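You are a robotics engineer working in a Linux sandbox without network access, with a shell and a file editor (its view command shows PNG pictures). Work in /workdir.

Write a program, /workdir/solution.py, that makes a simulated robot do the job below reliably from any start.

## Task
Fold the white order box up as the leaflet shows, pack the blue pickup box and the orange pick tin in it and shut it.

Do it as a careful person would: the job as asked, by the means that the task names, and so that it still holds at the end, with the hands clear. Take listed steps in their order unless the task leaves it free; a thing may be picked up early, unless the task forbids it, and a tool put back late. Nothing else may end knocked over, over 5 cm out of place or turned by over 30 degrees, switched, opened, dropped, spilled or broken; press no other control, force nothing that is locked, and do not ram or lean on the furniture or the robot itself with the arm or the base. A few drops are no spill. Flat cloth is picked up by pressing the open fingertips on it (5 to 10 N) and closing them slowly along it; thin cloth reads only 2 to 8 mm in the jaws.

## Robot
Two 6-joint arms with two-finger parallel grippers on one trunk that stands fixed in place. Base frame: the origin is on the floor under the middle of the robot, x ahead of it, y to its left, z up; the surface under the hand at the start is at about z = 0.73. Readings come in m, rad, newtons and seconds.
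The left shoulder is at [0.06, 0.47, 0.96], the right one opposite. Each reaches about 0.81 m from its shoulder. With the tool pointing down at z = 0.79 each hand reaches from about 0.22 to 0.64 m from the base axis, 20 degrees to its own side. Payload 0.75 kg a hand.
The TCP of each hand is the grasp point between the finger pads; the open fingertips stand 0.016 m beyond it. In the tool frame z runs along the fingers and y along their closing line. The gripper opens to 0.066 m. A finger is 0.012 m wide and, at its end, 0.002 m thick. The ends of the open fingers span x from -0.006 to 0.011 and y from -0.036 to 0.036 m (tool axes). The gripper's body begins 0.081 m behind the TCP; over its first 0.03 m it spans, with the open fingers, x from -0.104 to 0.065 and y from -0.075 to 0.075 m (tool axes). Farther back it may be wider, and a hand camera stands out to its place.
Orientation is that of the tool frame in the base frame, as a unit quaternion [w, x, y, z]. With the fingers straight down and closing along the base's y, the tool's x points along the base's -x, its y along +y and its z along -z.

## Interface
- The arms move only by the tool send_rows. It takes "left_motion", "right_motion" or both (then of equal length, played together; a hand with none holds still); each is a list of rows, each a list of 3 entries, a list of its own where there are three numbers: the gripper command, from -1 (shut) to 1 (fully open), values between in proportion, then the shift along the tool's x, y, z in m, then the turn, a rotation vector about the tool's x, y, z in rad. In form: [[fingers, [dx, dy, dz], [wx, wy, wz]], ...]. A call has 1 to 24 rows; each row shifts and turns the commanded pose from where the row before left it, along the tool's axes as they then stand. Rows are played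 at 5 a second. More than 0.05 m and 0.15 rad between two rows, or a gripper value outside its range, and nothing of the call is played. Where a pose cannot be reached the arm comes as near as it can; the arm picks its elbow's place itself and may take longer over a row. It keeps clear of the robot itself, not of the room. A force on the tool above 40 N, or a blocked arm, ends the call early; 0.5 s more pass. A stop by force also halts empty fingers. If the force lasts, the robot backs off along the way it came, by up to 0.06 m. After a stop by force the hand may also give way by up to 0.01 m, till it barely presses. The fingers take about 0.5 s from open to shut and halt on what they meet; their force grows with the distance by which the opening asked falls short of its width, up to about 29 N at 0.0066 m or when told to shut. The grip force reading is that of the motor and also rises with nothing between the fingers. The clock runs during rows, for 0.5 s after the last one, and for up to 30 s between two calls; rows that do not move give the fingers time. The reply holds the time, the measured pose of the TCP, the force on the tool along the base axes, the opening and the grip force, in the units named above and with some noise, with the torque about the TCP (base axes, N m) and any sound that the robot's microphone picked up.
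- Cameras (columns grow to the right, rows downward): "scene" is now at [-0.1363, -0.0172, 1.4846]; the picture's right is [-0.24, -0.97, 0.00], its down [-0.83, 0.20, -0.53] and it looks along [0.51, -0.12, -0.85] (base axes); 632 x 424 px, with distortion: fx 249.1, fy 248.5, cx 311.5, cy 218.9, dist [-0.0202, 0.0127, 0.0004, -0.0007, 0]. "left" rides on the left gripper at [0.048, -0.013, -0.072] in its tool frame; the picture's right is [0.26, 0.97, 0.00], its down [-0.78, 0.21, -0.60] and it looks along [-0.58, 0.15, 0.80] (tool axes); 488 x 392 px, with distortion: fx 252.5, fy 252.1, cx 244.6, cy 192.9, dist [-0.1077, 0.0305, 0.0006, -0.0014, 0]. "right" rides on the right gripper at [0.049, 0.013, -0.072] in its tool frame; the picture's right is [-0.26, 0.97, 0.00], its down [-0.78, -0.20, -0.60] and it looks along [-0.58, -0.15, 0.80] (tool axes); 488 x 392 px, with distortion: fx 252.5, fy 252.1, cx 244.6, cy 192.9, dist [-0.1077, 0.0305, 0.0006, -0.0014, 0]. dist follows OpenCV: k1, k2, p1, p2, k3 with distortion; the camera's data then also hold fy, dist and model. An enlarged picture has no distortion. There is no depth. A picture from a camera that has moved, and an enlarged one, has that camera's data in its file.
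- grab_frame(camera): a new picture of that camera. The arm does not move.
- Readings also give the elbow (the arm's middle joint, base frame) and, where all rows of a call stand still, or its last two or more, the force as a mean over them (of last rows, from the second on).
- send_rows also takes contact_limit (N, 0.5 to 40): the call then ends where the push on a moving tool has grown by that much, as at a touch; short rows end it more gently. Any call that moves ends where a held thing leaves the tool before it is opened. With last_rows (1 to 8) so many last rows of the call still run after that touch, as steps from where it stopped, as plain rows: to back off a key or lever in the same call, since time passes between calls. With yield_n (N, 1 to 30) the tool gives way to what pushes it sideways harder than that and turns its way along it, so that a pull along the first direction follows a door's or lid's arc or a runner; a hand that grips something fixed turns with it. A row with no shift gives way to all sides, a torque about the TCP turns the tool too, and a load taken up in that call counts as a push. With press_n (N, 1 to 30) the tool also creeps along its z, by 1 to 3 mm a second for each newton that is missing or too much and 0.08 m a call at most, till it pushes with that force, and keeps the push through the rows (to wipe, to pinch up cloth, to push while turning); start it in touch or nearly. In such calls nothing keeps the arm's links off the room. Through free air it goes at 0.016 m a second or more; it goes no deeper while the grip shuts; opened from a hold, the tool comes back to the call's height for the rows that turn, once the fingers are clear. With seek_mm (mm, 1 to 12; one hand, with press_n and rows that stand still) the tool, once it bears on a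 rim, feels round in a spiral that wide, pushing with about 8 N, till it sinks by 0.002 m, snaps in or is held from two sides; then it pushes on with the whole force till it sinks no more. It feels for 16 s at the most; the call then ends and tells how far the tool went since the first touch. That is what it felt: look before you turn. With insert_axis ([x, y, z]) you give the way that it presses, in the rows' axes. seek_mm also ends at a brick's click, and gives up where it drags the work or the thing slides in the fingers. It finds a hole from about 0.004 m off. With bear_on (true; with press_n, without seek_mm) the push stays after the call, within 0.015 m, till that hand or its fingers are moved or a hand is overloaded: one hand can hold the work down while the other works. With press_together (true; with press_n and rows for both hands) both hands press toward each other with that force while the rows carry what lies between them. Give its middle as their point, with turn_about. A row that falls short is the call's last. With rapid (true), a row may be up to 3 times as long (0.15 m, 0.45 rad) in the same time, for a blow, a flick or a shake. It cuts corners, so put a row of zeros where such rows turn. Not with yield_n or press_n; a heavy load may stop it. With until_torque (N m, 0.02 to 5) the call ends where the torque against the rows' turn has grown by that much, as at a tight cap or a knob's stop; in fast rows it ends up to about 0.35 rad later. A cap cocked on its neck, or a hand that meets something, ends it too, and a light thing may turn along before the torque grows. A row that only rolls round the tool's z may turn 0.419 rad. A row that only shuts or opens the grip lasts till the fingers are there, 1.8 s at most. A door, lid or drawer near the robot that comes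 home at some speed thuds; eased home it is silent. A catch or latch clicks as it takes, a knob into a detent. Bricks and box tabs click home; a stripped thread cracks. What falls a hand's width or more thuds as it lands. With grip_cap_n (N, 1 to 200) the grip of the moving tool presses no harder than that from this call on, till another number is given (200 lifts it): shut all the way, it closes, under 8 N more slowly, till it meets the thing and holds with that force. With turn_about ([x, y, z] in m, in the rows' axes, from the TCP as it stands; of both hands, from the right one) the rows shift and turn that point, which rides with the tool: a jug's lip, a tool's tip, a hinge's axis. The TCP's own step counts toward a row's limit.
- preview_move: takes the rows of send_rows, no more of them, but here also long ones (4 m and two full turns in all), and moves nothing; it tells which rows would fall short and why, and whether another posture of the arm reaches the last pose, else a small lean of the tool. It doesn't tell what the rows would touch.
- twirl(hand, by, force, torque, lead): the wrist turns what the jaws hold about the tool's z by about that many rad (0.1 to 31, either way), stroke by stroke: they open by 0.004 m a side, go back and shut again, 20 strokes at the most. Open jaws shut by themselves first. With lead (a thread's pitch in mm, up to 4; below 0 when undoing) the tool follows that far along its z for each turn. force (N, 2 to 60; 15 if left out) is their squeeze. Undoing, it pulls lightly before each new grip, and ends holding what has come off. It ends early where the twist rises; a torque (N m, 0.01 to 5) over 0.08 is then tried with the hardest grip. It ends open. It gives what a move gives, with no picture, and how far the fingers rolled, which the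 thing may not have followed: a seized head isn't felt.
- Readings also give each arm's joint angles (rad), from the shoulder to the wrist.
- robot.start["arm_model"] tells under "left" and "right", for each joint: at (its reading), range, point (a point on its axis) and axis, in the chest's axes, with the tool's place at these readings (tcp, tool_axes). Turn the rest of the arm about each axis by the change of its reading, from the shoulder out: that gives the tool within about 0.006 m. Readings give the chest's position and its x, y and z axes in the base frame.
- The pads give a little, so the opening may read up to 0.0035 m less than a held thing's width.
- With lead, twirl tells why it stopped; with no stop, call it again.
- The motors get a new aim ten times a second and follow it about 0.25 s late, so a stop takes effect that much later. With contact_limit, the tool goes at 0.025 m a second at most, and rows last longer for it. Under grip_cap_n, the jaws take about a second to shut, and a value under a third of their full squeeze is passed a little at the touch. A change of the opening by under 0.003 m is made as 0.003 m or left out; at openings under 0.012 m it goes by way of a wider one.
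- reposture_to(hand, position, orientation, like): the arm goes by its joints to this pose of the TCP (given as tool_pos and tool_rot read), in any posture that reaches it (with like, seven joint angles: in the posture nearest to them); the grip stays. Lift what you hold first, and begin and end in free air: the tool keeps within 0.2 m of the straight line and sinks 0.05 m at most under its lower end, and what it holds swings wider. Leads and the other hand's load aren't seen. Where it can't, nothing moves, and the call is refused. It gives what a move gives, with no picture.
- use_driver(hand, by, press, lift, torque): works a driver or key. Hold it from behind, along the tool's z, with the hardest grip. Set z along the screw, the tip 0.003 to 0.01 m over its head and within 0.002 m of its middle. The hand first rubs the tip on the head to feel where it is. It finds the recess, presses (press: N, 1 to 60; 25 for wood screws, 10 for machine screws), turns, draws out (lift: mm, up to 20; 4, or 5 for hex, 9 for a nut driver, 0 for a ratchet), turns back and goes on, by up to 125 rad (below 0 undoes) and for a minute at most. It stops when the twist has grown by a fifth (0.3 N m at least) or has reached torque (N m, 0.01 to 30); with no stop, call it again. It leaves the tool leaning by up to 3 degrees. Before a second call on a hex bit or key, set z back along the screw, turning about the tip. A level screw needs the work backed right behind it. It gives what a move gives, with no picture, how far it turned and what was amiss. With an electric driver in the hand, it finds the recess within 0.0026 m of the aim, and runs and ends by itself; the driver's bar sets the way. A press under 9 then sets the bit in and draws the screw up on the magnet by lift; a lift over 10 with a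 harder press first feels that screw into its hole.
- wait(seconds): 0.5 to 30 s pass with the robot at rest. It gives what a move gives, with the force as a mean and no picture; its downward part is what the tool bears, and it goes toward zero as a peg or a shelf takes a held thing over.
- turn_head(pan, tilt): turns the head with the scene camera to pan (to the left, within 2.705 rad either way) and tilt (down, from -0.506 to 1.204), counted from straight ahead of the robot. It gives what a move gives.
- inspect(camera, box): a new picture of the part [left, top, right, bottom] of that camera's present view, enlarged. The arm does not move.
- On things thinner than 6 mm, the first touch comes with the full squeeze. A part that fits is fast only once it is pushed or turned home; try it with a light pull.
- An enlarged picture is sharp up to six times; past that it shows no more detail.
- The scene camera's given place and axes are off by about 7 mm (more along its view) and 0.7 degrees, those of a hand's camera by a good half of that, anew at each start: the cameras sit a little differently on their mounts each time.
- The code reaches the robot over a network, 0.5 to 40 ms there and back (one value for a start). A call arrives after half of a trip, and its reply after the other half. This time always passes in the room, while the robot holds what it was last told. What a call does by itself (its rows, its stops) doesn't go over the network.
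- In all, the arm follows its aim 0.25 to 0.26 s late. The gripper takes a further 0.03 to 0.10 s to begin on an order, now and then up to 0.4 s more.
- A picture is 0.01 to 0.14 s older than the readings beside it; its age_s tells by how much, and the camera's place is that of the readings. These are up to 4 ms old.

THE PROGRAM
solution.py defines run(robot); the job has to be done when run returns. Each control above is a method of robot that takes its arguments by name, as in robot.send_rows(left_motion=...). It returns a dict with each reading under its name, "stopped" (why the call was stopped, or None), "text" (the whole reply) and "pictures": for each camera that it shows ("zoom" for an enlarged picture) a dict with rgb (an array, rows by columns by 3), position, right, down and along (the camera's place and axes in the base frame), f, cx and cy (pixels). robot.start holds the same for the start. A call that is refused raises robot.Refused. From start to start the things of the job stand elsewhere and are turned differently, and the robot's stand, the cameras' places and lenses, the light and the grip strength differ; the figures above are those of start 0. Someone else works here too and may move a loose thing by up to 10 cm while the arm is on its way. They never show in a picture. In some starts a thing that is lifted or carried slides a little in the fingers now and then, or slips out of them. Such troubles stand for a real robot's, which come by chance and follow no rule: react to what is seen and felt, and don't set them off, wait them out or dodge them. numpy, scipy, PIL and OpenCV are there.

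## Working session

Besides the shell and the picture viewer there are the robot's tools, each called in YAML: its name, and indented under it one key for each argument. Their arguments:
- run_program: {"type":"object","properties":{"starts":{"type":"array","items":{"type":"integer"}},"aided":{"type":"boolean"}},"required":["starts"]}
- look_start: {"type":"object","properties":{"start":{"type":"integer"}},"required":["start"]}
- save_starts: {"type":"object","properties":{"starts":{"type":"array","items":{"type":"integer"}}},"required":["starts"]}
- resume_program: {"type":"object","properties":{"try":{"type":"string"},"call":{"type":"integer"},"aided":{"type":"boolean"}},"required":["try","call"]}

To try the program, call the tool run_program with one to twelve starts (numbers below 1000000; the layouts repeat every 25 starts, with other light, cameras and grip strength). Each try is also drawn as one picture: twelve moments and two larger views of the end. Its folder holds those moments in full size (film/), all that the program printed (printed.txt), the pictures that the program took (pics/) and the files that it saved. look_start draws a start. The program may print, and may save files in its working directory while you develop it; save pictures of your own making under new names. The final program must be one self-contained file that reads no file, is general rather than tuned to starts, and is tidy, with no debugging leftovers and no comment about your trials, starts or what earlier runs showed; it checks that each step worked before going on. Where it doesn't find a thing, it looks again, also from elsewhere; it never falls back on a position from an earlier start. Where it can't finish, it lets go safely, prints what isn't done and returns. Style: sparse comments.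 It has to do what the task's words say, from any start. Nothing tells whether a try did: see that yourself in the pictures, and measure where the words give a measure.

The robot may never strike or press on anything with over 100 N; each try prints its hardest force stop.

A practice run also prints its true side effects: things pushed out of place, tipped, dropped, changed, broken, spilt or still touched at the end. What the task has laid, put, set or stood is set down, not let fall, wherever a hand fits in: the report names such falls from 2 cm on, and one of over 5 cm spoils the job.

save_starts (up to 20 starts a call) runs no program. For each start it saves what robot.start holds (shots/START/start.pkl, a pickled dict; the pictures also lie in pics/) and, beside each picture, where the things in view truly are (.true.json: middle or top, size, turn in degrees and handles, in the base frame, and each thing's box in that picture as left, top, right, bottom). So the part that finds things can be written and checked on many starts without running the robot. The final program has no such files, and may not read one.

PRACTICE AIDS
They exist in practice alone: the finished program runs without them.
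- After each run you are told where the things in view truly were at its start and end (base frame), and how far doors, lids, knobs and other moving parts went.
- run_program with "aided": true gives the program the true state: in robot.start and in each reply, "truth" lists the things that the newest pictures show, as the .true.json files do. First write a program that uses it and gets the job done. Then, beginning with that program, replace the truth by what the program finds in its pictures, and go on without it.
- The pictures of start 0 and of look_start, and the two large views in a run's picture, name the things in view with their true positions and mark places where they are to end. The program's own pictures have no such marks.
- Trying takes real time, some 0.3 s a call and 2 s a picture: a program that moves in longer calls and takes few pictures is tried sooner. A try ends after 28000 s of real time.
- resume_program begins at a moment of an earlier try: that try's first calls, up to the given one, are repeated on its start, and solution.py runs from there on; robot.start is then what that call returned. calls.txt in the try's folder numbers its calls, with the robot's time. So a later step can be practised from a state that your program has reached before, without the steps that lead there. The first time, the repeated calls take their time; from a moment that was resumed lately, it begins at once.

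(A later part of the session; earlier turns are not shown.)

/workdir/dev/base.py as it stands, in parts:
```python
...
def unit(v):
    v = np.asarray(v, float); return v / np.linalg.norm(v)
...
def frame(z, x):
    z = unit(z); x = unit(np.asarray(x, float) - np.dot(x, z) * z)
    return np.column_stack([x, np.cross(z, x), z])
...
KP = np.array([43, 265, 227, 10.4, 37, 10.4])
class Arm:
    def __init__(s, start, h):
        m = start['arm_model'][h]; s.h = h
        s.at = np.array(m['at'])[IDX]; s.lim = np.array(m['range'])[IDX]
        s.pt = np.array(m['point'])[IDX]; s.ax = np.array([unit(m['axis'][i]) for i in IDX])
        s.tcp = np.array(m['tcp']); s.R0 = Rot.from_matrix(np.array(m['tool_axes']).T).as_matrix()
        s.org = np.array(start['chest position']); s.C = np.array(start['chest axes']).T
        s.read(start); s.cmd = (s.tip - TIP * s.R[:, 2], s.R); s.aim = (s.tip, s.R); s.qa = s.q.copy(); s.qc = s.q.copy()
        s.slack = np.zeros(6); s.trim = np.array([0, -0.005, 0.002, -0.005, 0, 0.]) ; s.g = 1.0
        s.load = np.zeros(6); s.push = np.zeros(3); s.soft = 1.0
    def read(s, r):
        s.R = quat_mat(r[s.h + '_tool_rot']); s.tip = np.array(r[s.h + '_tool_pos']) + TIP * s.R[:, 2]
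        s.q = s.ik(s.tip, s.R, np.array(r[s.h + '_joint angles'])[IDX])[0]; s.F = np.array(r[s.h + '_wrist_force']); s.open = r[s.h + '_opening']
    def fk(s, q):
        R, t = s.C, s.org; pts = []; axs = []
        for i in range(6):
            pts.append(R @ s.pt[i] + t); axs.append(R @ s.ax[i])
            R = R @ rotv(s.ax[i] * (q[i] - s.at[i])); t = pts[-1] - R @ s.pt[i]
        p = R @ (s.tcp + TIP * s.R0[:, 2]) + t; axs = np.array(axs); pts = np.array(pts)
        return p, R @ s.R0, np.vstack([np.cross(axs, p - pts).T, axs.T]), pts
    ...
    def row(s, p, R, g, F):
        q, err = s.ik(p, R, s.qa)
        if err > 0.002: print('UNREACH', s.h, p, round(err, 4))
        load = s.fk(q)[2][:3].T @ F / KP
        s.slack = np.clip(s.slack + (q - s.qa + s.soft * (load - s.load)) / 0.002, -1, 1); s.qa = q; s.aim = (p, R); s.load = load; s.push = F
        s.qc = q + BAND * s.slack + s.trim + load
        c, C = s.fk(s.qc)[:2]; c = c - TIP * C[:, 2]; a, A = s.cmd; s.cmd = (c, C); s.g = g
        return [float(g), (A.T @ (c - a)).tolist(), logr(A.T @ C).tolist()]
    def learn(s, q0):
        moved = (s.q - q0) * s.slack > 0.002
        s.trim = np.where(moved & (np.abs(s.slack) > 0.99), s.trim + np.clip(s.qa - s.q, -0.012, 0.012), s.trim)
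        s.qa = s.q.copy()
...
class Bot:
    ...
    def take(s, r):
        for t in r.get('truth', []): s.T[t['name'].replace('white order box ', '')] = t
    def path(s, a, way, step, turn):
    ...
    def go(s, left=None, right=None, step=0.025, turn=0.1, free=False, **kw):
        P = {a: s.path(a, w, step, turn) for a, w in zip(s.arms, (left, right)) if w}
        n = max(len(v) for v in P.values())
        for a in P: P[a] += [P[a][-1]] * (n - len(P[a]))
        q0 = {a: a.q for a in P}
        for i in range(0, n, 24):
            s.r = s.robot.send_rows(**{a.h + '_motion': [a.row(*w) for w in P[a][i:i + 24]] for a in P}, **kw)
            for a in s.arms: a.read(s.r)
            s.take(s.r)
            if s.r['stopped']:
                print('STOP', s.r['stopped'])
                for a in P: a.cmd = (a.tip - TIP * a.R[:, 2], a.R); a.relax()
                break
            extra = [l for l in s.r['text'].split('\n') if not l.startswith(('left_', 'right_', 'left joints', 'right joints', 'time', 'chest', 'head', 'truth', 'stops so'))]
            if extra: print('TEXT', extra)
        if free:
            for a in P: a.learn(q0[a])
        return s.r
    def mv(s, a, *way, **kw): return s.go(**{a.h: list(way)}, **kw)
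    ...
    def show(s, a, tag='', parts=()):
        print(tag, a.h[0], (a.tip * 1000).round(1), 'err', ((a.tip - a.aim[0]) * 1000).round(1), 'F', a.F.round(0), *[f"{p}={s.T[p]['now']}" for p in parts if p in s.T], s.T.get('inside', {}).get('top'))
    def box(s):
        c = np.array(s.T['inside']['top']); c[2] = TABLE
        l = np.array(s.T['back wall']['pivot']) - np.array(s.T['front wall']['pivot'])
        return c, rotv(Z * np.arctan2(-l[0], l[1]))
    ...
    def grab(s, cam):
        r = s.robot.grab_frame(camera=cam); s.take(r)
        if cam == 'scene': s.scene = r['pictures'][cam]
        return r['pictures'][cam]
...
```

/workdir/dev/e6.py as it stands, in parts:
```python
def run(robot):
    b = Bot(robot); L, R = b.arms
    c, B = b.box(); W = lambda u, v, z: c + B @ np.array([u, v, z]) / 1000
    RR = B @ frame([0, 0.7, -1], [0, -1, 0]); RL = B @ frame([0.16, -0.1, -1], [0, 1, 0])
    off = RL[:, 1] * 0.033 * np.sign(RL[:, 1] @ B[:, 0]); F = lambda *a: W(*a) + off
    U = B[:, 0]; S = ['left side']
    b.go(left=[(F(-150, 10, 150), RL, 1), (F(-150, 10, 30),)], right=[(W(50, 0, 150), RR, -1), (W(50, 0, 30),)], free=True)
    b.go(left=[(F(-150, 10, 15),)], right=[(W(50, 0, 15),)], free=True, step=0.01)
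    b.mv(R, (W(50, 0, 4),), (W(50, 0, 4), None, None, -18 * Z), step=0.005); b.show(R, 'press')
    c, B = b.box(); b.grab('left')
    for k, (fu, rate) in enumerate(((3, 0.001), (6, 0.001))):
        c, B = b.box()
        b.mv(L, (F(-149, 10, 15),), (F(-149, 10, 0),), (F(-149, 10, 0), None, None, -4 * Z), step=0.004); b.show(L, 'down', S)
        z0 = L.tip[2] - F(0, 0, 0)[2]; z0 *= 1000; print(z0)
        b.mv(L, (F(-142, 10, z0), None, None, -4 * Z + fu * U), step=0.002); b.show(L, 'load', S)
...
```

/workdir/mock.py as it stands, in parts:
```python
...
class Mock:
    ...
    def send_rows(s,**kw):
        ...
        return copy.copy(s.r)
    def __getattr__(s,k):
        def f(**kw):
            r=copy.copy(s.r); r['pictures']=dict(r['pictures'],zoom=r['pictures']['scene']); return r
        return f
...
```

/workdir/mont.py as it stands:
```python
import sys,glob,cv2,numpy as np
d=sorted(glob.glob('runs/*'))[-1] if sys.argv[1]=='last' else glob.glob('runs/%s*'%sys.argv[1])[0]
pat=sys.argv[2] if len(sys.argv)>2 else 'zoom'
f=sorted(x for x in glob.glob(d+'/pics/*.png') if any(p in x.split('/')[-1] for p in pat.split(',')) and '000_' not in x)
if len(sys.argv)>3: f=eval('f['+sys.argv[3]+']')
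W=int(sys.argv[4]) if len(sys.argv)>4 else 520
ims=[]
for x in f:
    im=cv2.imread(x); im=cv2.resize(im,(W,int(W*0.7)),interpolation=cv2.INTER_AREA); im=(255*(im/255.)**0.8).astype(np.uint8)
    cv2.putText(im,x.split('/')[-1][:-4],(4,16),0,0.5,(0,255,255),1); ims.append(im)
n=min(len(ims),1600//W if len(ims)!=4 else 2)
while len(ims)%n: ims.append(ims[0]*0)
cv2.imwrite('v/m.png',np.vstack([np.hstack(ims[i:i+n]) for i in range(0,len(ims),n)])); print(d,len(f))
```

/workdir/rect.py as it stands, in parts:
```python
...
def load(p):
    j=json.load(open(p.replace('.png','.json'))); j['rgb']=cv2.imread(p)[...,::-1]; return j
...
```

run_program:
  starts: [20]
  aided: true

```text
start 20: the program ran to its end; ended at 34 s after 26 calls; force stops 0; side effects: wj box is still touched; picture: runs/015_start20/film.png
truly, at the start (base frame, m): white order box middle [0.379, 0.021, 0.731], turned 0.0 degrees; blue pickup box middle [0.425, -0.25, 0.749], turned -2.0 degrees; white order box inside top [0.379, 0.023, 0.733], turned 0.0 degrees; orange pick tin middle [0.418, -0.337, 0.747], turned -10.0 degrees; white order box left side middle [0.262, 0.021, 0.731], turned to 0.0 degrees (shut 90.0, open 0.0); white order box back wall middle [0.379, 0.143, 0.731], turned to -0.0 degrees (shut 90.0, open 0.0); order board middle [0.421, -0.292, 0.734], turned -5.0 degrees; white order box left back ear middle [0.262, 0.142, 0.731], turned to 0.0 degrees (shut 90.0, open 0.0); white order box right side middle [0.496, 0.021, 0.731], turned to 0.0 degrees (shut 90.0, open 0.0); white order box front wall middle [0.379, -0.101, 0.731], turned to -0.0 degrees (shut 90.0, open 0.0); white order box right back ear middle [0.495, 0.142, 0.731], turned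 to 0.0 degrees (shut 90.0, open 0.0); white order box left front ear middle [0.262, -0.101, 0.731], turned to -0.0 degrees (shut 90.0, open 0.0); white order box wall top middle [0.379, -0.129, 0.731], turned to -0.0 degrees (shut 90.0, open 0.0); white order box inner wall middle [0.379, -0.157, 0.731], turned to 0.0 degrees (shut 90.0, open 0.0); white order box right front ear middle [0.495, -0.101, 0.731], turned to -0.0 degrees (shut 90.0, open 0.0); white order box lid middle [0.379, 0.259, 0.731], turned to 0.0 degrees (shut 90.0, open 0.0)
truly, at the end (base frame, m): white order box middle [0.378, 0.02, 0.731], turned 0.0 degrees; blue pickup box middle [0.425, -0.25, 0.749], turned -2.0 degrees; white order box inside top [0.378, 0.022, 0.733], turned 0.0 degrees; orange pick tin middle [0.418, -0.337, 0.747], turned -10.0 degrees; white order box left side middle [0.262, 0.02, 0.732], turned to 0.0 degrees (shut 90.0, open 0.0); white order box right side middle [0.495, 0.02, 0.732], turned to 0.0 degrees (shut 90.0, open 0.0); white order box front wall middle [0.378, -0.102, 0.732], turned to 0.0 degrees (shut 90.0, open 0.0); white order box right front ear middle [0.495, -0.103, 0.732], turned to 0.0 degrees (shut 90.0, open 0.0); white order box left front ear middle [0.262, -0.103, 0.732], turned to 0.0 degrees (shut 90.0, open 0.0); white order box back wall middle [0.378, 0.142, 0.732], turned to 0.0 degrees (shut 90.0, open 0.0); white order box left back ear middle [0.262, 0.141, 0.732], turned to 0.0 degrees (shut 90.0, open 0.0); white order box right back ear middle [0.495, 0.141, 0.732], turned to 0.0 degrees (shut 90.0, open 0.0); white order box wall top middle [0.379, -0.13, 0.732], turned to -0.0 degrees (shut 90.0, open 0.0); white order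 box inner wall middle [0.379, -0.158, 0.732], turned to -0.0 degrees (shut 90.0, open 0.0); white order box lid middle [0.378, 0.258, 0.732], turned to -0.0 degrees (shut 90.0, open 0.0); white order box right lid wing middle [0.485, 0.262, 0.732], turned to 0.0 degrees (shut 90.0, open 0.0)
truly, parts that move: white order box left side turns from 90 (shut) to 0 (open) degrees: 0 at the start, 0 to 0 on the way, 0 at the end; white order box back wall turns from 90 (shut) to 0 (open) degrees: -0 at the start, -0 to -0 on the way, 0 at the end; white order box left back ear turns from 90 (shut) to 0 (open) degrees: 0 at the start, 0 to 0 on the way, 0 at the end; white order box right side turns from 90 (shut) to 0 (open) degrees: 0 at the start, 0 to 0 on the way, 0 at the end; white order box front wall turns from 90 (shut) to 0 (open) degrees: -0 at the start, -0 to -0 on the way, 0 at the end; white order box right back ear turns from 90 (shut) to 0 (open) degrees: 0 at the start, 0 to 0 on the way, 0 at the end; white order box left front ear turns from 90 (shut) to 0 (open) degrees: -0 at the start, -0 to -0 on the way, 0 at the end; white order box wall top turns from 90 (shut) to 0 (open) degrees: -0 at the start, -0 to -0 on the way, -0 at the end
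TEXT ["left hand out of reach, approached as far as the arm can: row 2 (row 2: the arm would meet the robot's body; short by 0.004 m and 0.0 rad)"]
press r [429.3  22.6 735.4] err [ 0.3 -0.4  1.4] F [ 3.  6. 23.] [0.379, 0.023, 0.733]
TEXT ["left hand out of reach, approached as far as the arm can: row 1 (row 1: the arm would meet the robot's body; short by 0.01 m and 0.017 rad)"]
down l [263.7  28.8 756.1] err [ 1.1 -4.2 20.9] F [-3.  8.  4.] left side=0.0 [0.379, 0.022, 0.733]
20.883443097372556
load l [289.6  25.  782.9] err [20.  -8.  26.8] F [-1. -1. -6.] left side=0.0 [0.379, 0.022, 0.733]
unload l [293.9  19.  790.6] err [ 24.3 -14.   34.6] F [-1.  1. -5.] left side=0.0 [0.379, 0.022, 0.733]
3 l [293.5  21.  792.9] err [ 23.7 -12.   34.2] F [-0.  1. -4.] left side=0.0 [0.379, 0.022, 0.733]
6 l [293.3  20.6 795.4] err [ 23.2 -12.4  34.1] F [ 0. -2. -6.] left side=0.0 [0.379, 0.022, 0.733]
10 l [293.2  21.  798.3] err [ 22.6 -12.   33.5] F [ 1. -2. -7.] left side=0.0 [0.379, 0.022, 0.733]
15 l [293.7  21.6 800.9] err [ 22.2 -11.4  31.8] F [-0. -2. -6.] left side=0.0 [0.379, 0.022, 0.733]
20 l [295.3  21.8 807. ] err [ 22.5 -11.2  33.7] F [-0. -1. -7.] left side=0.0 [0.379, 0.022, 0.733]
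TEXT ["left hand out of reach, approached as far as the arm can: row 8 (row 8: the arm would meet the robot's body; short by 0.004 m and 0.017 rad)"]
down l [260.6  16.5 760.4] err [ -1.9 -14.7  25.2] F [ 0. -1.  4.] left side=0.0 [0.379, 0.022, 0.733]
25.159820208373706
load l [308.3  27.4 792.5] err [38.7 -3.9 32.1] F [-1.  0. -6.] left side=0.0 [0.378, 0.022, 0.733]
unload l [313.3  21.6 799.7] err [43.8 -9.7 39.3] F [-2.  0. -5.] left side=0.0 [0.378, 0.022, 0.733]
3 l [313.4  22.9 802.5] err [43.6 -8.4 39.5] F [ 0.  0. -5.] left side=0.0 [0.378, 0.022, 0.733]
6 l [313.8  23.9 804.6] err [43.8 -7.4 39. ] F [ 0. -2. -6.] left side=0.0 [0.378, 0.022, 0.733]
10 l [314.3  23.  808. ] err [43.8 -8.3 38.9] F [ 1. -3. -5.] left side=0.0 [0.378, 0.022, 0.733]
15 l [314.1  24.4 811.8] err [42.7 -6.9 38.5] F [-1. -1. -5.] left side=0.0 [0.378, 0.022, 0.733]
20 l [316.   24.3 817.7] err [43.2 -7.  40.1] F [ 0. -3. -5.] left side=0.0 [0.378, 0.022, 0.733]
```

run_program:
  starts: [10]
  aided: true

```text
start 10: the program ran to its end; ended at 32 s after 26 calls; force stops 0; side effects: none; picture: runs/016_start10/film.png
truly, at the start (base frame, m): white order box middle [0.447, 0.113, 0.731], turned 2.0 degrees; blue pickup box middle [0.499, -0.257, 0.749], turned -179.0 degrees; white order box inside top [0.447, 0.115, 0.733], turned 2.0 degrees; orange pick tin middle [0.501, -0.17, 0.747], turned 173.0 degrees; white order box left side middle [0.33, 0.109, 0.731], turned to 0.0 degrees (shut 90.0, open 0.0); white order box inner wall middle [0.453, -0.065, 0.731], turned to 0.0 degrees (shut 90.0, open 0.0); order board middle [0.5, -0.215, 0.734], turned 178.0 degrees; white order box wall top middle [0.452, -0.037, 0.731], turned to -0.0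 degrees (shut 90.0, open 0.0); white order box left front ear middle [0.335, -0.013, 0.731], turned to -0.0 degrees (shut 90.0, open 0.0); white order box left back ear middle [0.326, 0.23, 0.731], turned to 0.0 degrees (shut 90.0, open 0.0); white order box front wall middle [0.451, -0.009, 0.731], turned to -0.0 degrees (shut 90.0, open 0.0); white order box back wall middle [0.443, 0.235, 0.731], turned to -0.0 degrees (shut 90.0, open 0.0); white order box right front ear middle [0.568, -0.005, 0.731], turned to -0.0 degrees (shut 90.0, open 0.0); white order box left lid wing middle [0.332, 0.351, 0.731], turned to 0.0 degrees (shut 90.0, open 0.0); white order box right side middle [0.564, 0.117, 0.731], turned to 0.0 degrees (shut 90.0, open 0.0); white order box lid middle [0.438, 0.351, 0.731], turned to 0.0 degrees (shut 90.0, open 0.0)
truly, at the end (base frame, m): white order box middle [0.494, 0.129, 0.732], turned 2.0 degrees; blue pickup box middle [0.499, -0.257, 0.749], turned -179.0 degrees; white order box inside top [0.494, 0.131, 0.733], turned 2.0 degrees; orange pick tin middle [0.501, -0.17, 0.747], turned 173.0 degrees; white order box left side middle [0.377, 0.124, 0.732], turned to -0.0 degrees (shut 90.0, open 0.0); white order box front wall middle [0.499, 0.007, 0.732], turned to -0.0 degrees (shut 90.0, open 0.0); white order box wall top middle [0.5, -0.021, 0.732], turned to 0.0 degrees (shut 90.0, open 0.0); white order box left back ear middle [0.373, 0.246, 0.732], turned to 0.0 degrees (shut 90.0, open 0.0); white order box left front ear middle [0.382, 0.002, 0.732], turned to 0.0 degrees (shut 90.0, open 0.0); white order box inner wall middle [0.501, -0.049, 0.732], turned to 0.0 degrees (shut 90.0, open 0.0); white order box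 right front ear middle [0.615, 0.011, 0.732], turned to 0.0 degrees (shut 90.0, open 0.0); white order box right side middle [0.611, 0.133, 0.732], turned to -0.0 degrees (shut 90.0, open 0.0); white order box back wall middle [0.489, 0.251, 0.732], turned to -0.0 degrees (shut 90.0, open 0.0); white order box right back ear middle [0.606, 0.255, 0.732], turned to 0.0 degrees (shut 90.0, open 0.0); white order box left lid wing middle [0.378, 0.366, 0.732], turned to 0.0 degrees (shut 90.0, open 0.0); order box leaflet middle [0.756, 0.132, 0.863], turned -100.0 degrees
truly, parts that move: white order box left side turns from 90 (shut) to 0 (open) degrees: 0 at the start, 0 to 0 on the way, -0 at the end; white order box inner wall turns from 90 (shut) to 0 (open) degrees: 0 at the start, 0 to 0 on the way, 0 at the end; white order box wall top turns from 90 (shut) to 0 (open) degrees: -0 at the start, -0 to -0 on the way, 0 at the end; white order box left front ear turns from 90 (shut) to 0 (open) degrees: -0 at the start, -0 to -0 on the way, 0 at the end; white order box left back ear turns from 90 (shut) to 0 (open) degrees: 0 at the start, 0 to 0 on the way, 0 at the end; white order box front wall turns from 90 (shut) to 0 (open) degrees: -0 at the start, -0 to -0 on the way, -0 at the end; white order box back wall turns from 90 (shut) to 0 (open) degrees: -0 at the start, -0 to -0 on the way, -0 at the end; white order box right front ear turns from 90 (shut) to 0 (open) degrees: -0 at the start, -0 to -0 on the way, 0 at the end
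EACH right [0.497  0.1168 0.808 ] 0.1742
UNREACH right [0.497  0.1168 0.784 ] 0.2094
UNREACH right [0.497  0.1168 0.76  ] 0.2452
TEXT ['right hand out of reach, approached as far as the arm can: row 22 (row 22: joint 2 at its end (1 is at the shoulder); short by 0.009 m and 0.017 rad)']
UNREACH right [0.497  0.1168 0.7525] 0.251
UNREACH right [0.497  0.1168 0.745 ] 0.2536
UNREACH right [0.497  0.1168 0.7413] 0.2549
UNREACH right [0.497  0.1168 0.7377] 0.2561
UNREACH right [0.497  0.1168 0.734 ] 0.2573
UNREACH right [0.497  0.1168 0.734 ] 0.2573
UNREACH right [0.497  0.1168 0.734 ] 0.2573
UNREACH right [0.497  0.1168 0.734 ] 0.2573
UNREACH right [0.497  0.1168 0.734 ] 0.2573
UNREACH right [0.497  0.1168 0.734 ] 0.2573
UNREACH right [0.497  0.1168 0.734 ] 0.2573
press r [498.   78.  807.6] err [  1.  -38.8  73.6] F [5. 6. 0.] [0.447, 0.115, 0.733]
down l [331.3 119.6 735.7] err [ 1.  -1.2  0.5] F [ 7. -6.  7.] left side=0.0 [0.447, 0.115, 0.733]
0.4728967848861565
load l [335.5 120.7 735.4] err [-1.8 -0.3 -0.3] F [-12.   5.  10.] left side=0.0 [0.447, 0.115, 0.733]
unload l [354.5 124.9 740.4] err [17.2  3.9  4.7] F [-0. -0. -6.] left side=-0.0 [0.465, 0.119, 0.733]
3 l [353.9 125.2 743.4] err [16.3  4.1  5. ] F [ 0. -2. -8.] left side=-0.0 [0.465, 0.119, 0.733]
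6 l [353.9 125.  746.5] err [16.1  4.   5.5] F [ 0. -2. -7.] left side=-0.0 [0.465, 0.119, 0.733]
10 l [353.7 125.6 748.8] err [15.4  4.5  4.3] F [-0.  0. -7.] left side=-0.0 [0.465, 0.119, 0.733]
15 l [353.8 125.2 753.4] err [14.6  4.1  4.6] F [-1.  0. -7.] left side=-0.0 [0.465, 0.119, 0.733]
20 l [354.6 125.3 758.2] err [14.   4.1  5.3] F [-1.  0. -6.] left side=-0.0 [0.465, 0.119, 0.733]
down l [349.1 121.6 735.5] err [ 0.8 -1.6  0.2] F [  7. -10.   6.] left side=-0.0 [0.465, 0.119, 0.733]
0.24829764960543343
load l [367.1 127.9 736.8] err [11.8  4.4  1.4] F [-13.   5.  11.] left side=-0.0 [0.478, 0.124, 0.733]
unload l [386.1 134.2 743.9] err [30.9 10.7  8.5] F [ 3. -1. -5.] left side=-0.0 [0.494, 0.131, 0.733]
3 l [385.4 134.6 745.6] err [29.9 11.1  7.5] F [ 2. -2. -6.] left side=-0.0 [0.494, 0.131, 0.733]
6 l [385.7 134.1 748.4] err [30.  10.5  7.7] F [ 2. -3. -7.] left side=-0.0 [0.494, 0.131, 0.733]
10 l [385.8 133.9 752.4] err [29.6 10.3  8.2] F [ 2. -3. -6.] left side=-0.0 [0.494, 0.131, 0.733]
15 l [385.  134.3 755.3] err [27.9 10.7  6.8] F [ 1. -1. -7.] left side=-0.0 [0.494, 0.131, 0.733]
20 l [385.3 135.2 759. ] err [26.8 11.5  6.3] F [-1.  0. -7.] left side=-0.0 [0.494, 0.131, 0.733]
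```

```bash
cd /workdir && python3 - <<'E'
s=open('dev/base.py').read()
s=s.replace("""    def learn(s, q0):""","""    def lean(s, p, reach=0.575):
        d = np.asarray(p) - s.sh; d[2] = 0; d = unit(d)
        for t in np.radians(np.arange(0, 80, 2)):
            z = d * np.sin(t) - Z * np.cos(t)
            if np.linalg.norm(p - 0.216 * z - s.sh) < reach: break
        return frame(z, -d)
    def learn(s, q0):""")
s=s.replace("s.soft = 1.0\n","s.soft = 1.0; s.sh = s.fk(s.q)[3][1]\n")
open('dev/base.py','w').write(s)
s=open('dev/e6.py').read()
s=s.replace("RR = B @ frame([0, 0.7, -1], [0, -1, 0])","RR = R.lean(W(0, 0, 0))").replace("W(50, 0,","W(0, 0,")
open('dev/e6.py','w').write(s)
E
cat dev/base.py dev/e6.py > solution.py && python3 mock.py 10 | grep -E "UNR|TOO|Err"; echo ok; python3 -c "
import sys,pickle; sys.path.insert(0,'dev'); from base import *
a=Arm(pickle.load(open('shots/10/start.pkl','rb')),'right'); print(a.sh, a.lean(np.array([.447,.115,.73])), a.lim)"
```

```text
ok
[ 0.0598 -0.4698  0.96  ] [[-0.435  -0.8338  0.3399]
 [-0.6571  0.5521  0.5133]
 [-0.6157  0.     -0.788 ]] [[-3.0543  3.0543]
 [-1.8151  1.2217]
 [ 0.0349  3.1067]
 [-3.0543  3.0543]
 [-1.8326  2.1991]
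 [-3.0543  3.0543]]
```

run_program:
  starts: [10]
  aided: true

```text
start 10: the program ran to its end; ended at 68 s after 32 calls; force stops 0; side effects: none; picture: runs/017_start10/film.png
truly, at the start (base frame, m): white order box middle [0.447, 0.113, 0.731], turned 2.0 degrees; blue pickup box middle [0.499, -0.257, 0.749], turned -179.0 degrees; white order box inside top [0.447, 0.115, 0.733], turned 2.0 degrees; orange pick tin middle [0.501, -0.17, 0.747], turned 173.0 degrees; white order box left side middle [0.33, 0.109, 0.731], turned to 0.0 degrees (shut 90.0, open 0.0); white order box inner wall middle [0.453, -0.065, 0.731], turned to 0.0 degrees (shut 90.0, open 0.0); order board middle [0.5, -0.215, 0.734], turned 178.0 degrees; white order box wall top middle [0.452, -0.037, 0.731], turned to -0.0 degrees (shut 90.0, open 0.0); white order box left front ear middle [0.335, -0.013, 0.731], turned to -0.0 degrees (shut 90.0, open 0.0); white order box left back ear middle [0.326, 0.23, 0.731], turned to 0.0 degrees (shut 90.0, open 0.0); white order box front wall middle [0.451, -0.009, 0.731], turned to -0.0 degrees (shut 90.0, open 0.0); white order box back wall middle [0.443, 0.235, 0.731], turned to -0.0 degrees (shut 90.0, open 0.0); white order box right front ear middle [0.568, -0.005, 0.731], turned to -0.0 degrees (shut 90.0, open 0.0); white order box left lid wing middle [0.332, 0.351, 0.731], turned to 0.0 degrees (shut 90.0, open 0.0); white order box right side middle [0.564, 0.117, 0.731], turned to 0.0 degrees (shut 90.0, open 0.0); white order box lid middle [0.438, 0.351, 0.731], turned to 0.0 degrees (shut 90.0, open 0.0)
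truly, at the end (base frame, m): white order box middle [0.447, 0.113, 0.731], turned 2.0 degrees; blue pickup box middle [0.499, -0.257, 0.749], turned -179.0 degrees; white order box inside top [0.447, 0.115, 0.733], turned 2.0 degrees; orange pick tin middle [0.501, -0.17, 0.747], turned 173.0 degrees; white order box left front ear middle [0.335, -0.013, 0.731], turned to -0.0 degrees (shut 90.0, open 0.0); white order box front wall middle [0.451, -0.009, 0.731], turned to -0.0 degrees (shut 90.0, open 0.0); white order box wall top middle [0.452, -0.037, 0.731], turned to -0.0 degrees (shut 90.0, open 0.0); white order box inner wall middle [0.453, -0.065, 0.731], turned to 0.0 degrees (shut 90.0, open 0.0); white order box left side middle [0.33, 0.109, 0.731], turned to 0.0 degrees (shut 90.0, open 0.0); white order box right front ear middle [0.568, -0.005, 0.731], turned to -0.0 degrees (shut 90.0, open 0.0); white order box right side middle [0.564, 0.117, 0.731], turned to 0.0 degrees (shut 90.0, open 0.0); white order box left back ear middle [0.326, 0.23, 0.731], turned to 0.0 degrees (shut 90.0, open 0.0); white order box back wall middle [0.443, 0.235, 0.731], turned to -0.0 degrees (shut 90.0, open 0.0); order board middle [0.5, -0.215, 0.734], turned 178.0 degrees; white order box right back ear middle [0.559, 0.238, 0.731], turned to 0.0 degrees (shut 90.0, open 0.0); white order box left lid wing middle [0.332, 0.351, 0.731], turned to 0.0 degrees (shut 90.0, open 0.0)
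truly, parts that move: white order box left side turns from 90 (shut) to 0 (open) degrees: 0 at the start, 0 to 0 on the way, 0 at the end; white order box inner wall turns from 90 (shut) to 0 (open) degrees: 0 at the start, 0 to 0 on the way, 0 at the end; white order box wall top turns from 90 (shut) to 0 (open) degrees: -0 at the start, -0 to -0 on the way, -0 at the end; white order box left front ear turns from 90 (shut) to 0 (open) degrees: -0 at the start, -0 to -0 on the way, -0 at the end; white order box left back ear turns from 90 (shut) to 0 (open) degrees: 0 at the start, 0 to 0 on the way, 0 at the end; white order box front wall turns from 90 (shut) to 0 (open) degrees: -0 at the start, -0 to -0 on the way, -0 at the end; white order box back wall turns from 90 (shut) to 0 (open) degrees: -0 at the start, -0 to -0 on the way, -0 at the end; white order box right front ear turns from 90 (shut) to 0 (open) degrees: -0 at the start, -0 to -0 on the way, -0 at the end
TEXT ['right hand out of reach, approached as far as the arm can: row 9 (row 9: the arm would meet the other arm; short by 0.011 m and 0.052 rad)']
TEXT ['left hand out of reach, approached as far as the arm can: row 1 (row 1: the arm would meet the other arm; short by 0.01 m and 0.017 rad)', 'right hand out of reach, approached as far as the arm can: row 1 (row 1: the arm would meet the other arm; short by 0.013 m and 0.017 rad)']
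press r [385.2   4.8 824.2] err [ -61.8 -110.2   90.2] F [ 9. 12. -4.] [0.447, 0.115, 0.733]
down l [322.2 121.8 907.1] err [ -8.1   1.  171.9] F [ 4. -4.  0.] left side=0.0 [0.447, 0.115, 0.733]
171.87036773786258
load l [ 354.4  151.  1090.9] err [ 17.1  30.  183.8] F [-7.  7. -7.] left side=0.0 [0.447, 0.115, 0.733]
unload l [ 360.1  152.1 1096.3] err [ 22.8  31.  189.2] F [-6.  7. -7.] left side=0.0 [0.447, 0.115, 0.733]
3 l [ 359.   153.3 1101.2] err [ 21.4  32.2 191.5] F [-8.  9. -8.] left side=0.0 [0.447, 0.115, 0.733]
6 l [ 359.3  153.3 1105. ] err [ 21.5  32.2 192.6] F [-9.  9. -9.] left side=0.0 [0.447, 0.115, 0.733]
10 l [ 359.6  154.  1107. ] err [ 21.3  32.9 191.1] F [-9.  9. -9.] left side=0.0 [0.447, 0.115, 0.733]
15 l [ 360.4  154.2 1111.5] err [ 21.1  33.1 191.4] F [-8.  8. -6.] left side=0.0 [0.447, 0.115, 0.733]
20 l [ 361.2  155.1 1115.2] err [ 20.7  34.  190.9] F [-9.  9. -9.] left side=0.0 [0.447, 0.115, 0.733]
down l [322.4 116.4 913.6] err [ -7.9  -4.4 178.4] F [2. 1. 2.] left side=0.0 [0.447, 0.115, 0.733]
178.38415538562592
load l [ 360.9  170.2 1100.8] err [ 23.6  49.2 187.2] F [-8.  8. -7.] left side=0.0 [0.447, 0.115, 0.733]
unload l [ 367.5  171.6 1108.3] err [ 30.2  50.6 194.7] F [-9.  9. -8.] left side=0.0 [0.447, 0.115, 0.733]
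3 l [ 366.   172.2 1109.1] err [ 28.5  51.2 192.8] F [-7.  8. -8.] left side=0.0 [0.447, 0.115, 0.733]
6 l [ 366.   172.6 1112.1] err [ 28.3  51.6 193.2] F [-8.  7. -7.] left side=0.0 [0.447, 0.115, 0.733]
10 l [ 365.4  173.2 1115.6] err [ 27.2  52.2 193.2] F [-8.  8. -8.] left side=0.0 [0.447, 0.115, 0.733]
15 l [ 365.9  173.2 1121.3] err [ 26.7  52.1 194.7] F [-8.  9. -9.] left side=0.0 [0.447, 0.115, 0.733]
20 l [ 367.7  175.3 1124.3] err [ 27.2  54.1 193.5] F [-9.  9. -8.] left side=0.0 [0.447, 0.115, 0.733]
```

```bash
cd /workdir
python3 - <<'E'
s=open('dev/base.py').read()
s=s.replace("""            s.r = s.robot.send_rows(**{a.h + '_motion': [a.row(*w) for w in P[a][i:i + 24]] for a in P}, **kw)
""","""            rows = {a.h + '_motion': [a.row(*w) for w in P[a][i:i + 24]] for a in P}
            t = s.robot.preview_move(**rows)['text']
            if 'would fall short' in t: raise RuntimeError(t)
            s.r = s.robot.send_rows(**rows, **kw)
""")
open('dev/base.py','w').write(s)
E
cat > dev/e7.py <<'E'
def run(robot):
    b = Bot(robot); L, R = b.arms
    c, B = b.box(); W = lambda u, v, z: c + B @ np.array([u, v, z]) / 1000
    S = ['left side']; U = B[:, 0]
    def ori(t): return B @ frame([np.sin(np.radians(t)), 0, -np.cos(np.radians(t))], [0, 1, 0])
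    def inner(u, z, t, w):
        Q = ori(t); y = Q[:, 1] * np.sign(Q[:, 1] @ U)
        return W(u, 10, z) - y * w / 2, Q
    for t in (4, 2.5, 1, 5.5):
        c, B = b.box()
        b.mv(L, (*inner(-81, 100, t, 0.066), 1), inner(-81, 30, t, 0.066), free=True)
        b.mv(L, inner(-81, 12, t, 0.066), free=True, step=0.01)
        b.mv(L, inner(-81, 3, t, 0.066), (*inner(-81, 3, t, 0.066), 1, -14 * Z), step=0.004); b.show(L, ('press', t), S)
        b.mv(L, *[(*L.aim, -1)] * 6, grip_cap_n=5); b.show(L, ('close', L.open, b.r['left_grasp_force']), S)
        b.grab('left')
        if L.open > 0.048: break
        b.mv(L, (*L.aim, 1, 0 * Z), (L.aim[0] + 0.03 * Z,))
    else: return
    y = L.R[:, 1] * np.sign(L.R[:, 1] @ U); p0 = B.T @ (L.tip + y * L.open / 2 - c) * 1000; print(p0)
    for t in (0, -3, -6, -10, -15, -20, -25):
        b.mv(L, inner(p0[0], 3, t, L.open), turn=0.03); b.show(L, (t, L.open, b.r['left_grasp_force']), S)
        if t in (-10, -25): b.grab('left')
        if L.open < 0.03: break
    b.mv(L, *[(*L.aim, -1)] * 6); b.show(L, (t, L.open, b.r['left_grasp_force']), S)
    b.grab('left')
    b.mv(L, *[(*L.aim, 1)] * 4); b.show(L, (t, L.open, b.r['left_grasp_force']), S)
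    b.take(robot.wait(seconds=4)); b.show(L, 'wait', S)
    b.grab('left')
E
cat dev/base.py dev/e7.py > solution.py && sed -i 's/^    def __getattr__/    def preview_move(s,**kw): return {"text":"ok"}\n    def __getattr__/' mock.py && python3 mock.py 10 | grep -E "UNR|TOO|Err"; echo ok
```

```text
ok
```

run_program:
  starts: [10]
  aided: true

```text
start 10: the program ran to its end; ended at 29 s after 27 calls; force stops 0; side effects: wj box is still touched; picture: runs/018_start10/film.png
truly, at the start (base frame, m): white order box middle [0.447, 0.113, 0.731], turned 2.0 degrees; blue pickup box middle [0.499, -0.257, 0.749], turned -179.0 degrees; white order box inside top [0.447, 0.115, 0.733], turned 2.0 degrees; orange pick tin middle [0.501, -0.17, 0.747], turned 173.0 degrees; white order box left side middle [0.33, 0.109, 0.731], turned to 0.0 degrees (shut 90.0, open 0.0); white order box inner wall middle [0.453, -0.065, 0.731], turned to 0.0 degrees (shut 90.0, open 0.0); order board middle [0.5, -0.215, 0.734], turned 178.0 degrees; white order box wall top middle [0.452, -0.037, 0.731], turned to -0.0 degrees (shut 90.0, open 0.0); white order box left front ear middle [0.335, -0.013, 0.731], turned to -0.0 degrees (shut 90.0, open 0.0); white order box left back ear middle [0.326, 0.23, 0.731], turned to 0.0 degrees (shut 90.0, open 0.0); white order box front wall middle [0.451, -0.009, 0.731], turned to -0.0 degrees (shut 90.0, open 0.0); white order box back wall middle [0.443, 0.235, 0.731], turned to -0.0 degrees (shut 90.0, open 0.0); white order box right front ear middle [0.568, -0.005, 0.731], turned to -0.0 degrees (shut 90.0, open 0.0); white order box left lid wing middle [0.332, 0.351, 0.731], turned to 0.0 degrees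 (shut 90.0, open 0.0); white order box right side middle [0.564, 0.117, 0.731], turned to 0.0 degrees (shut 90.0, open 0.0); white order box lid middle [0.438, 0.351, 0.731], turned to 0.0 degrees (shut 90.0, open 0.0)
truly, at the end (base frame, m): white order box middle [0.461, 0.108, 0.731], turned 3.0 degrees; blue pickup box middle [0.499, -0.257, 0.749], turned -179.0 degrees; white order box inside top [0.461, 0.11, 0.733], turned 3.0 degrees; orange pick tin middle [0.501, -0.17, 0.747], turned 173.0 degrees; white order box left side middle [0.344, 0.103, 0.732], turned to 0.1 degrees (shut 90.0, open 0.0); white order box left back ear middle [0.339, 0.224, 0.732], turned to 0.1 degrees (shut 90.0, open 0.0); white order box left front ear middle [0.35, -0.019, 0.732], turned to 0.0 degrees (shut 90.0, open 0.0); white order box back wall middle [0.455, 0.23, 0.731], turned to 0.0 degrees (shut 90.0, open 0.0); white order box front wall middle [0.466, -0.014, 0.732], turned to 0.1 degrees (shut 90.0, open 0.0); white order box wall top middle [0.467, -0.042, 0.732], turned to -0.0 degrees (shut 90.0, open 0.0); white order box inner wall middle [0.469, -0.07, 0.732], turned to -0.0 degrees (shut 90.0, open 0.0); white order box right side middle [0.577, 0.113, 0.732], turned to 0.0 degrees (shut 90.0, open 0.0); white order box left lid wing middle [0.344, 0.345, 0.732], turned to 0.0 degrees (shut 90.0, open 0.0); white order box lid middle [0.45, 0.346, 0.732], turned to -0.0 degrees (shut 90.0, open 0.0); white order box right back ear middle [0.572, 0.234, 0.732], turned to 0.0 degrees (shut 90.0, open 0.0); white order box right front ear middle [0.583, -0.009, 0.732], turned to 0.0 degrees (shut 90.0, open 0.0)
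truly, parts that move: white order box left side turns from 90 (shut) to 0 (open) degrees: 0 at the start, 0 to 8.9 on the way, 0.1 at the end; white order box inner wall turns from 90 (shut) to 0 (open) degrees: 0 at the start, 0 to 0 on the way, -0 at the end; white order box wall top turns from 90 (shut) to 0 (open) degrees: -0 at the start, -0 to -0 on the way, -0 at the end; white order box left front ear turns from 90 (shut) to 0 (open) degrees: -0 at the start, -0 to -0 on the way, 0 at the end; white order box left back ear turns from 90 (shut) to 0 (open) degrees: 0 at the start, 0 to 0.1 on the way, 0.1 at the end; white order box front wall turns from 90 (shut) to 0 (open) degrees: -0 at the start, -0 to 0.2 on the way, 0.1 at the end; white order box back wall turns from 90 (shut) to 0 (open) degrees: -0 at the start, -0 to -0 on the way, 0 at the end; white order box right front ear turns from 90 (shut) to 0 (open) degrees: -0 at the start, -0 to 0.1 on the way, 0 at the end
('press', 4) l [332.5 121.9 731.2] err [-0.3  1.1  0.5] F [ 4. -2. 20.] left side=0.0 [0.447, 0.115, 0.733]
('close', 0.0604, 6.9) l [333.8 122.2 731.1] err [1.  1.4 0.4] F [ 5. -2. 17.] left side=-0.0 [0.446, 0.115, 0.733]
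[-82.7896  11.622    3.3203]
(0, 0.0601, 5.9) l [334.5 122.8 732.9] err [ 0.8  1.9 -0.1] F [-8.  8. 20.] left side=5.0 [0.446, 0.115, 0.733]
(-3, 0.06, 6.0) l [334.7 123.2 734.3] err [ 0.8  2.3 -0.2] F [-8.  8. 19.] left side=8.9 [0.446, 0.115, 0.733]
(-6, 0.0541, 0.0) l [337.5 124.2 735. ] err [ 3.5  3.3 -1.1] F [-6.  6. 17.] left side=0.0 [0.446, 0.115, 0.733]
(-10, 0.0329, 0.4) l [344.5 125.3 734.6] err [ 7.2  4.3 -3.1] F [-3.  4. 11.] left side=0.0 [0.443, 0.114, 0.733]
(-15, 0.0133, 0.0) l [350.8 126.4 732.9] err [ 2.8  5.  -4.4] F [-8.  8. 15.] left side=0.0 [0.44, 0.114, 0.733]
(-15, 0.0, 22.2) l [353.6 127.  731. ] err [ 5.6  5.6 -6.3] F [-5.  5. 11.] left side=0.1 [0.436, 0.114, 0.733]
(-15, 0.065, 0.0) l [349.  120.5 739.9] err [ 1.  -0.9  2.6] F [-4.  1. 10.] left side=0.1 [0.46, 0.11, 0.733]
wait l [349.  120.5 739.9] err [ 1.  -0.9  2.6] F [-4.  1. 10.] left side=0.1 [0.461, 0.11, 0.733]
```

```bash
cd /workdir
cat > dev/e7.py <<'E'
def run(robot):
    b = Bot(robot); L, R = b.arms
    c, B = b.box(); W = lambda u, v, z: c + B @ np.array([u, v, z]) / 1000
    S = ['left side']; U = B[:, 0]
    def ori(t): return B @ frame([np.sin(np.radians(t)), 0, -np.cos(np.radians(t))], [0, 1, 0])
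    def inner(u, z, t, w):
        Q = ori(t); y = Q[:, 1] * np.sign(Q[:, 1] @ U)
        return W(u, 10, z) - y * w / 2, Q
    for cap in (2.5, 9, 14, 20):
        c, B = b.box(); t = 4
        b.mv(L, (*inner(-81, 40, t, 0.066), 1), inner(-81, 30, t, 0.066), free=True)
        b.mv(L, inner(-81, 12, t, 0.066), free=True, step=0.01)
        b.mv(L, inner(-81, 3, t, 0.066), (*inner(-81, 3, t, 0.066), 1, -24 * Z), step=0.004); b.show(L, ('press', t), S)
        b.mv(L, *[(*L.aim, -1)] * 8, grip_cap_n=cap); print('close', cap, L.open, b.r['left_grasp_force'])
        y = L.R[:, 1] * np.sign(L.R[:, 1] @ U); p0 = B.T @ (L.tip + y * L.open / 2 - c) * 1000; out = []
        for t in (2, 0, -2, -4, -6, -8, -10, -13, -16, -20, -25):
            b.mv(L, inner(p0[0], 3, t, L.open), turn=0.03); a = b.T['left side']['now']
            out.append(f"{t}:{a}/{L.open*1000:.1f}/{b.r['left_grasp_force']}")
            if t in (-2, -10, -25): b.grab('left')
            if L.open < 0.03 or (a < 1 and t < -1): break
        print(*out)
        if a > 20: break
        b.mv(L, (*L.aim, -1, 0 * Z), (L.aim[0] + 0.02 * Z,), (L.aim[0] + 0.02 * Z, None, 1))
    b.mv(L, *[(*L.aim, -1)] * 6); b.show(L, (t, L.open, b.r['left_grasp_force']), S)
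    b.grab('left')
    b.mv(L, *[(*L.aim, 1)] * 4); b.show(L, (t, L.open, b.r['left_grasp_force']), S)
    b.take(robot.wait(seconds=4)); b.show(L, 'wait', S)
    b.grab('left')
E
cat dev/base.py dev/e7.py > solution.py && python3 mock.py 10 | grep -E "UNR|TOO|Err"; echo ok; python3 mont.py last left
```

```text
ok
runs/018_start10 4
```

View /workdir/v/m.png

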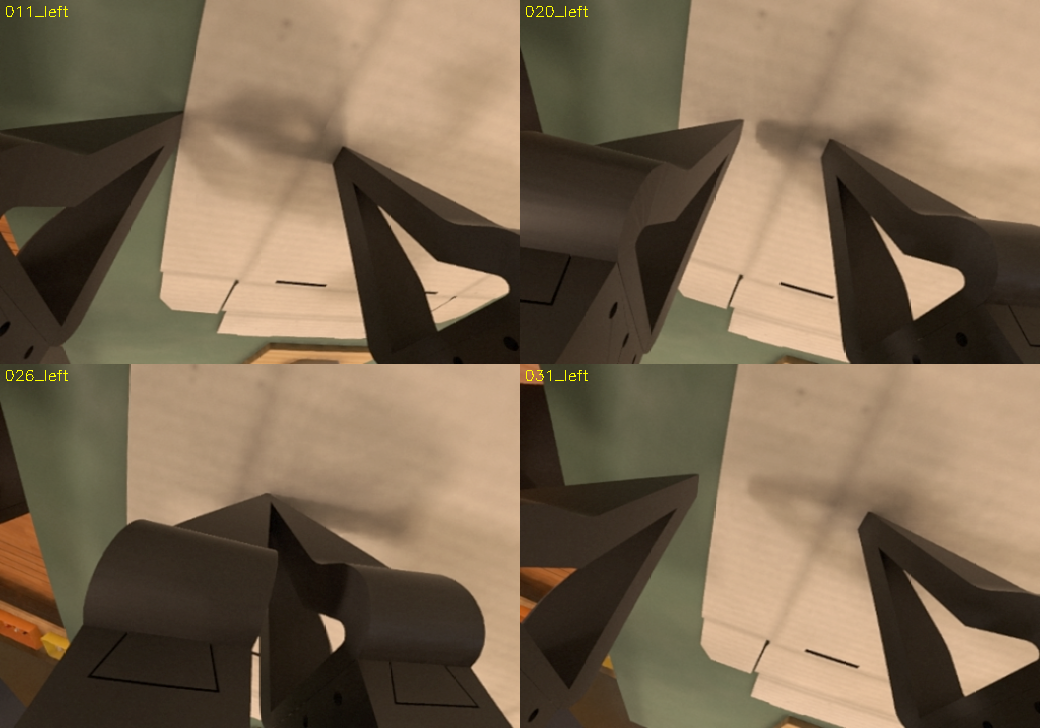

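run_program:
  starts: [10]
  aided: true

```text
start 10: the program ran to its end; ended at 100 s after 98 calls; force stops 0; side effects: none; picture: runs/019_start10/film.png
truly, at the start (base frame, m): white order box middle [0.447, 0.113, 0.731], turned 2.0 degrees; blue pickup box middle [0.499, -0.257, 0.749], turned -179.0 degrees; white order box inside top [0.447, 0.115, 0.733], turned 2.0 degrees; orange pick tin middle [0.501, -0.17, 0.747], turned 173.0 degrees; white order box left side middle [0.33, 0.109, 0.731], turned to 0.0 degrees (shut 90.0, open 0.0); white order box inner wall middle [0.453, -0.065, 0.731], turned to 0.0 degrees (shut 90.0, open 0.0); order board middle [0.5, -0.215, 0.734], turned 178.0 degrees; white order box wall top middle [0.452, -0.037, 0.731], turned to -0.0 degrees (shut 90.0, open 0.0); white order box left front ear middle [0.335, -0.013, 0.731], turned to -0.0 degrees (shut 90.0, open 0.0); white order box left back ear middle [0.326, 0.23, 0.731], turned to 0.0 degrees (shut 90.0, open 0.0); white order box front wall middle [0.451, -0.009, 0.731], turned to -0.0 degrees (shut 90.0, open 0.0); white order box back wall middle [0.443, 0.235, 0.731], turned to -0.0 degrees (shut 90.0, open 0.0); white order box right front ear middle [0.568, -0.005, 0.731], turned to -0.0 degrees (shut 90.0, open 0.0); white order box left lid wing middle [0.332, 0.351, 0.731], turned to 0.0 degrees (shut 90.0, open 0.0); white order box right side middle [0.564, 0.117, 0.731], turned to 0.0 degrees (shut 90.0, open 0.0); white order box lid middle [0.438, 0.351, 0.731], turned to 0.0 degrees (shut 90.0, open 0.0)
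truly, at the end (base frame, m): white order box middle [0.419, 0.115, 0.732], turned -1.0 degrees; blue pickup box middle [0.499, -0.257, 0.749], turned -179.0 degrees; white order box inside top [0.419, 0.117, 0.733], turned -1.0 degrees; orange pick tin middle [0.501, -0.17, 0.747], turned 173.0 degrees; white order box left side middle [0.303, 0.117, 0.733], turned to 2.9 degrees (shut 90.0, open 0.0); white order box left back ear middle [0.305, 0.239, 0.733], turned to 0.1 degrees (shut 90.0, open 0.0); white order box left front ear middle [0.301, -0.005, 0.733], turned to 0.0 degrees (shut 90.0, open 0.0); white order box back wall middle [0.421, 0.237, 0.731], turned to -0.0 degrees (shut 90.0, open 0.0); white order box front wall middle [0.417, -0.006, 0.732], turned to 0.0 degrees (shut 90.0, open 0.0); white order box wall top middle [0.417, -0.035, 0.732], turned to -0.0 degrees (shut 90.0, open 0.0); white order box inner wall middle [0.416, -0.063, 0.732], turned to -0.0 degrees (shut 90.0, open 0.0); white order box right side middle [0.536, 0.113, 0.732], turned to 0.0 degrees (shut 90.0, open 0.0); white order box right back ear middle [0.538, 0.235, 0.732], turned to 0.0 degrees (shut 90.0, open 0.0); white order box left lid wing middle [0.317, 0.359, 0.732], turned to 0.0 degrees (shut 90.0, open 0.0); white order box right front ear middle [0.534, -0.009, 0.732], turned to 0.0 degrees (shut 90.0, open 0.0); white order box lid middle [0.423, 0.354, 0.731], turned to 0.0 degrees (shut 90.0, open 0.0)
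truly, parts that move: white order box left side turns from 90 (shut) to 0 (open) degrees: 0 at the start, 0 to 18.1 on the way, 2.9 at the end; white order box inner wall turns from 90 (shut) to 0 (open) degrees: 0 at the start, 0 to 0 on the way, -0 at the end; white order box wall top turns from 90 (shut) to 0 (open) degrees: -0 at the start, -0 to -0 on the way, -0 at the end; white order box left front ear turns from 90 (shut) to 0 (open) degrees: -0 at the start, -0 to -0 on the way, 0 at the end; white order box left back ear turns from 90 (shut) to 0 (open) degrees: 0 at the start, 0 to 0.1 on the way, 0.1 at the end; white order box front wall turns from 90 (shut) to 0 (open) degrees: -0 at the start, -0 to -0 on the way, 0 at the end; white order box back wall turns from 90 (shut) to 0 (open) degrees: -0 at the start, -0 to -0 on the way, -0 at the end; white order box right front ear turns from 90 (shut) to 0 (open) degrees: -0 at the start, -0 to -0 on the way, 0 at the end
('press', 4) l [333.6 120.1 731.2] err [ 0.8 -0.8  0.5] F [ 5. -2. 24.] left side=0.0 [0.447, 0.115, 0.733]
close 2.5 0.0631 2.9
2:-0.0/58.2/9.2 0:0.0/47.5/0.3 -2:0.0/33.1/0.0
('press', 4) l [325.9 120.9 731.1] err [ 0.  -1.2  0.4] F [ 4. -5. 23.] left side=0.0 [0.44, 0.115, 0.733]
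close 9 0.0607 6.2
2:2.5/60.6/6.0 0:4.5/60.4/6.2 -2:7.0/60.1/9.5 -4:8.6/60.1/9.3 -6:0.0/46.0/0.3
('press', 4) l [319.3 122.6 731.1] err [-0.6  0.   0.4] F [ 2.  1. 24.] left side=0.0 [0.434, 0.115, 0.733]
close 14 0.0601 11.5
2:2.9/60.0/12.7 0:5.0/59.8/12.2 -2:7.0/59.8/12.2 -4:9.2/59.5/11.6 -6:11.0/59.4/12.8 -8:0.0/53.1/0.1
('press', 4) l [316.3 121.9 731.1] err [ 0.4 -1.4  0.4] F [ 2. -2. 23.] left side=0.0 [0.43, 0.115, 0.733]
close 20 0.0607 16.9
2:3.1/60.4/19.6 0:5.1/60.4/19.3 -2:7.4/60.3/18.6 -4:9.8/60.1/18.3 -6:11.5/59.8/18.1 -8:13.8/59.7/19.1 -10:15.4/59.5/19.1 -13:18.1/59.2/17.8 -16:2.9/20.6/0.0
(-16, 0.0, 4.3) l [326.8 121.6 766.1] err [ 7.2 -1.7  4.9] F [ 3. -3. -5.] left side=2.9 [0.419, 0.117, 0.733]
(-16, 0.0658, 0.0) l [327.1 121.3 766.4] err [ 7.5 -2.   5.2] F [ 4. -4. -4.] left side=2.9 [0.419, 0.117, 0.733]
wait l [327.1 121.3 766.4] err [ 7.5 -2.   5.2] F [ 4. -4. -4.] left side=2.9 [0.419, 0.117, 0.733]
```

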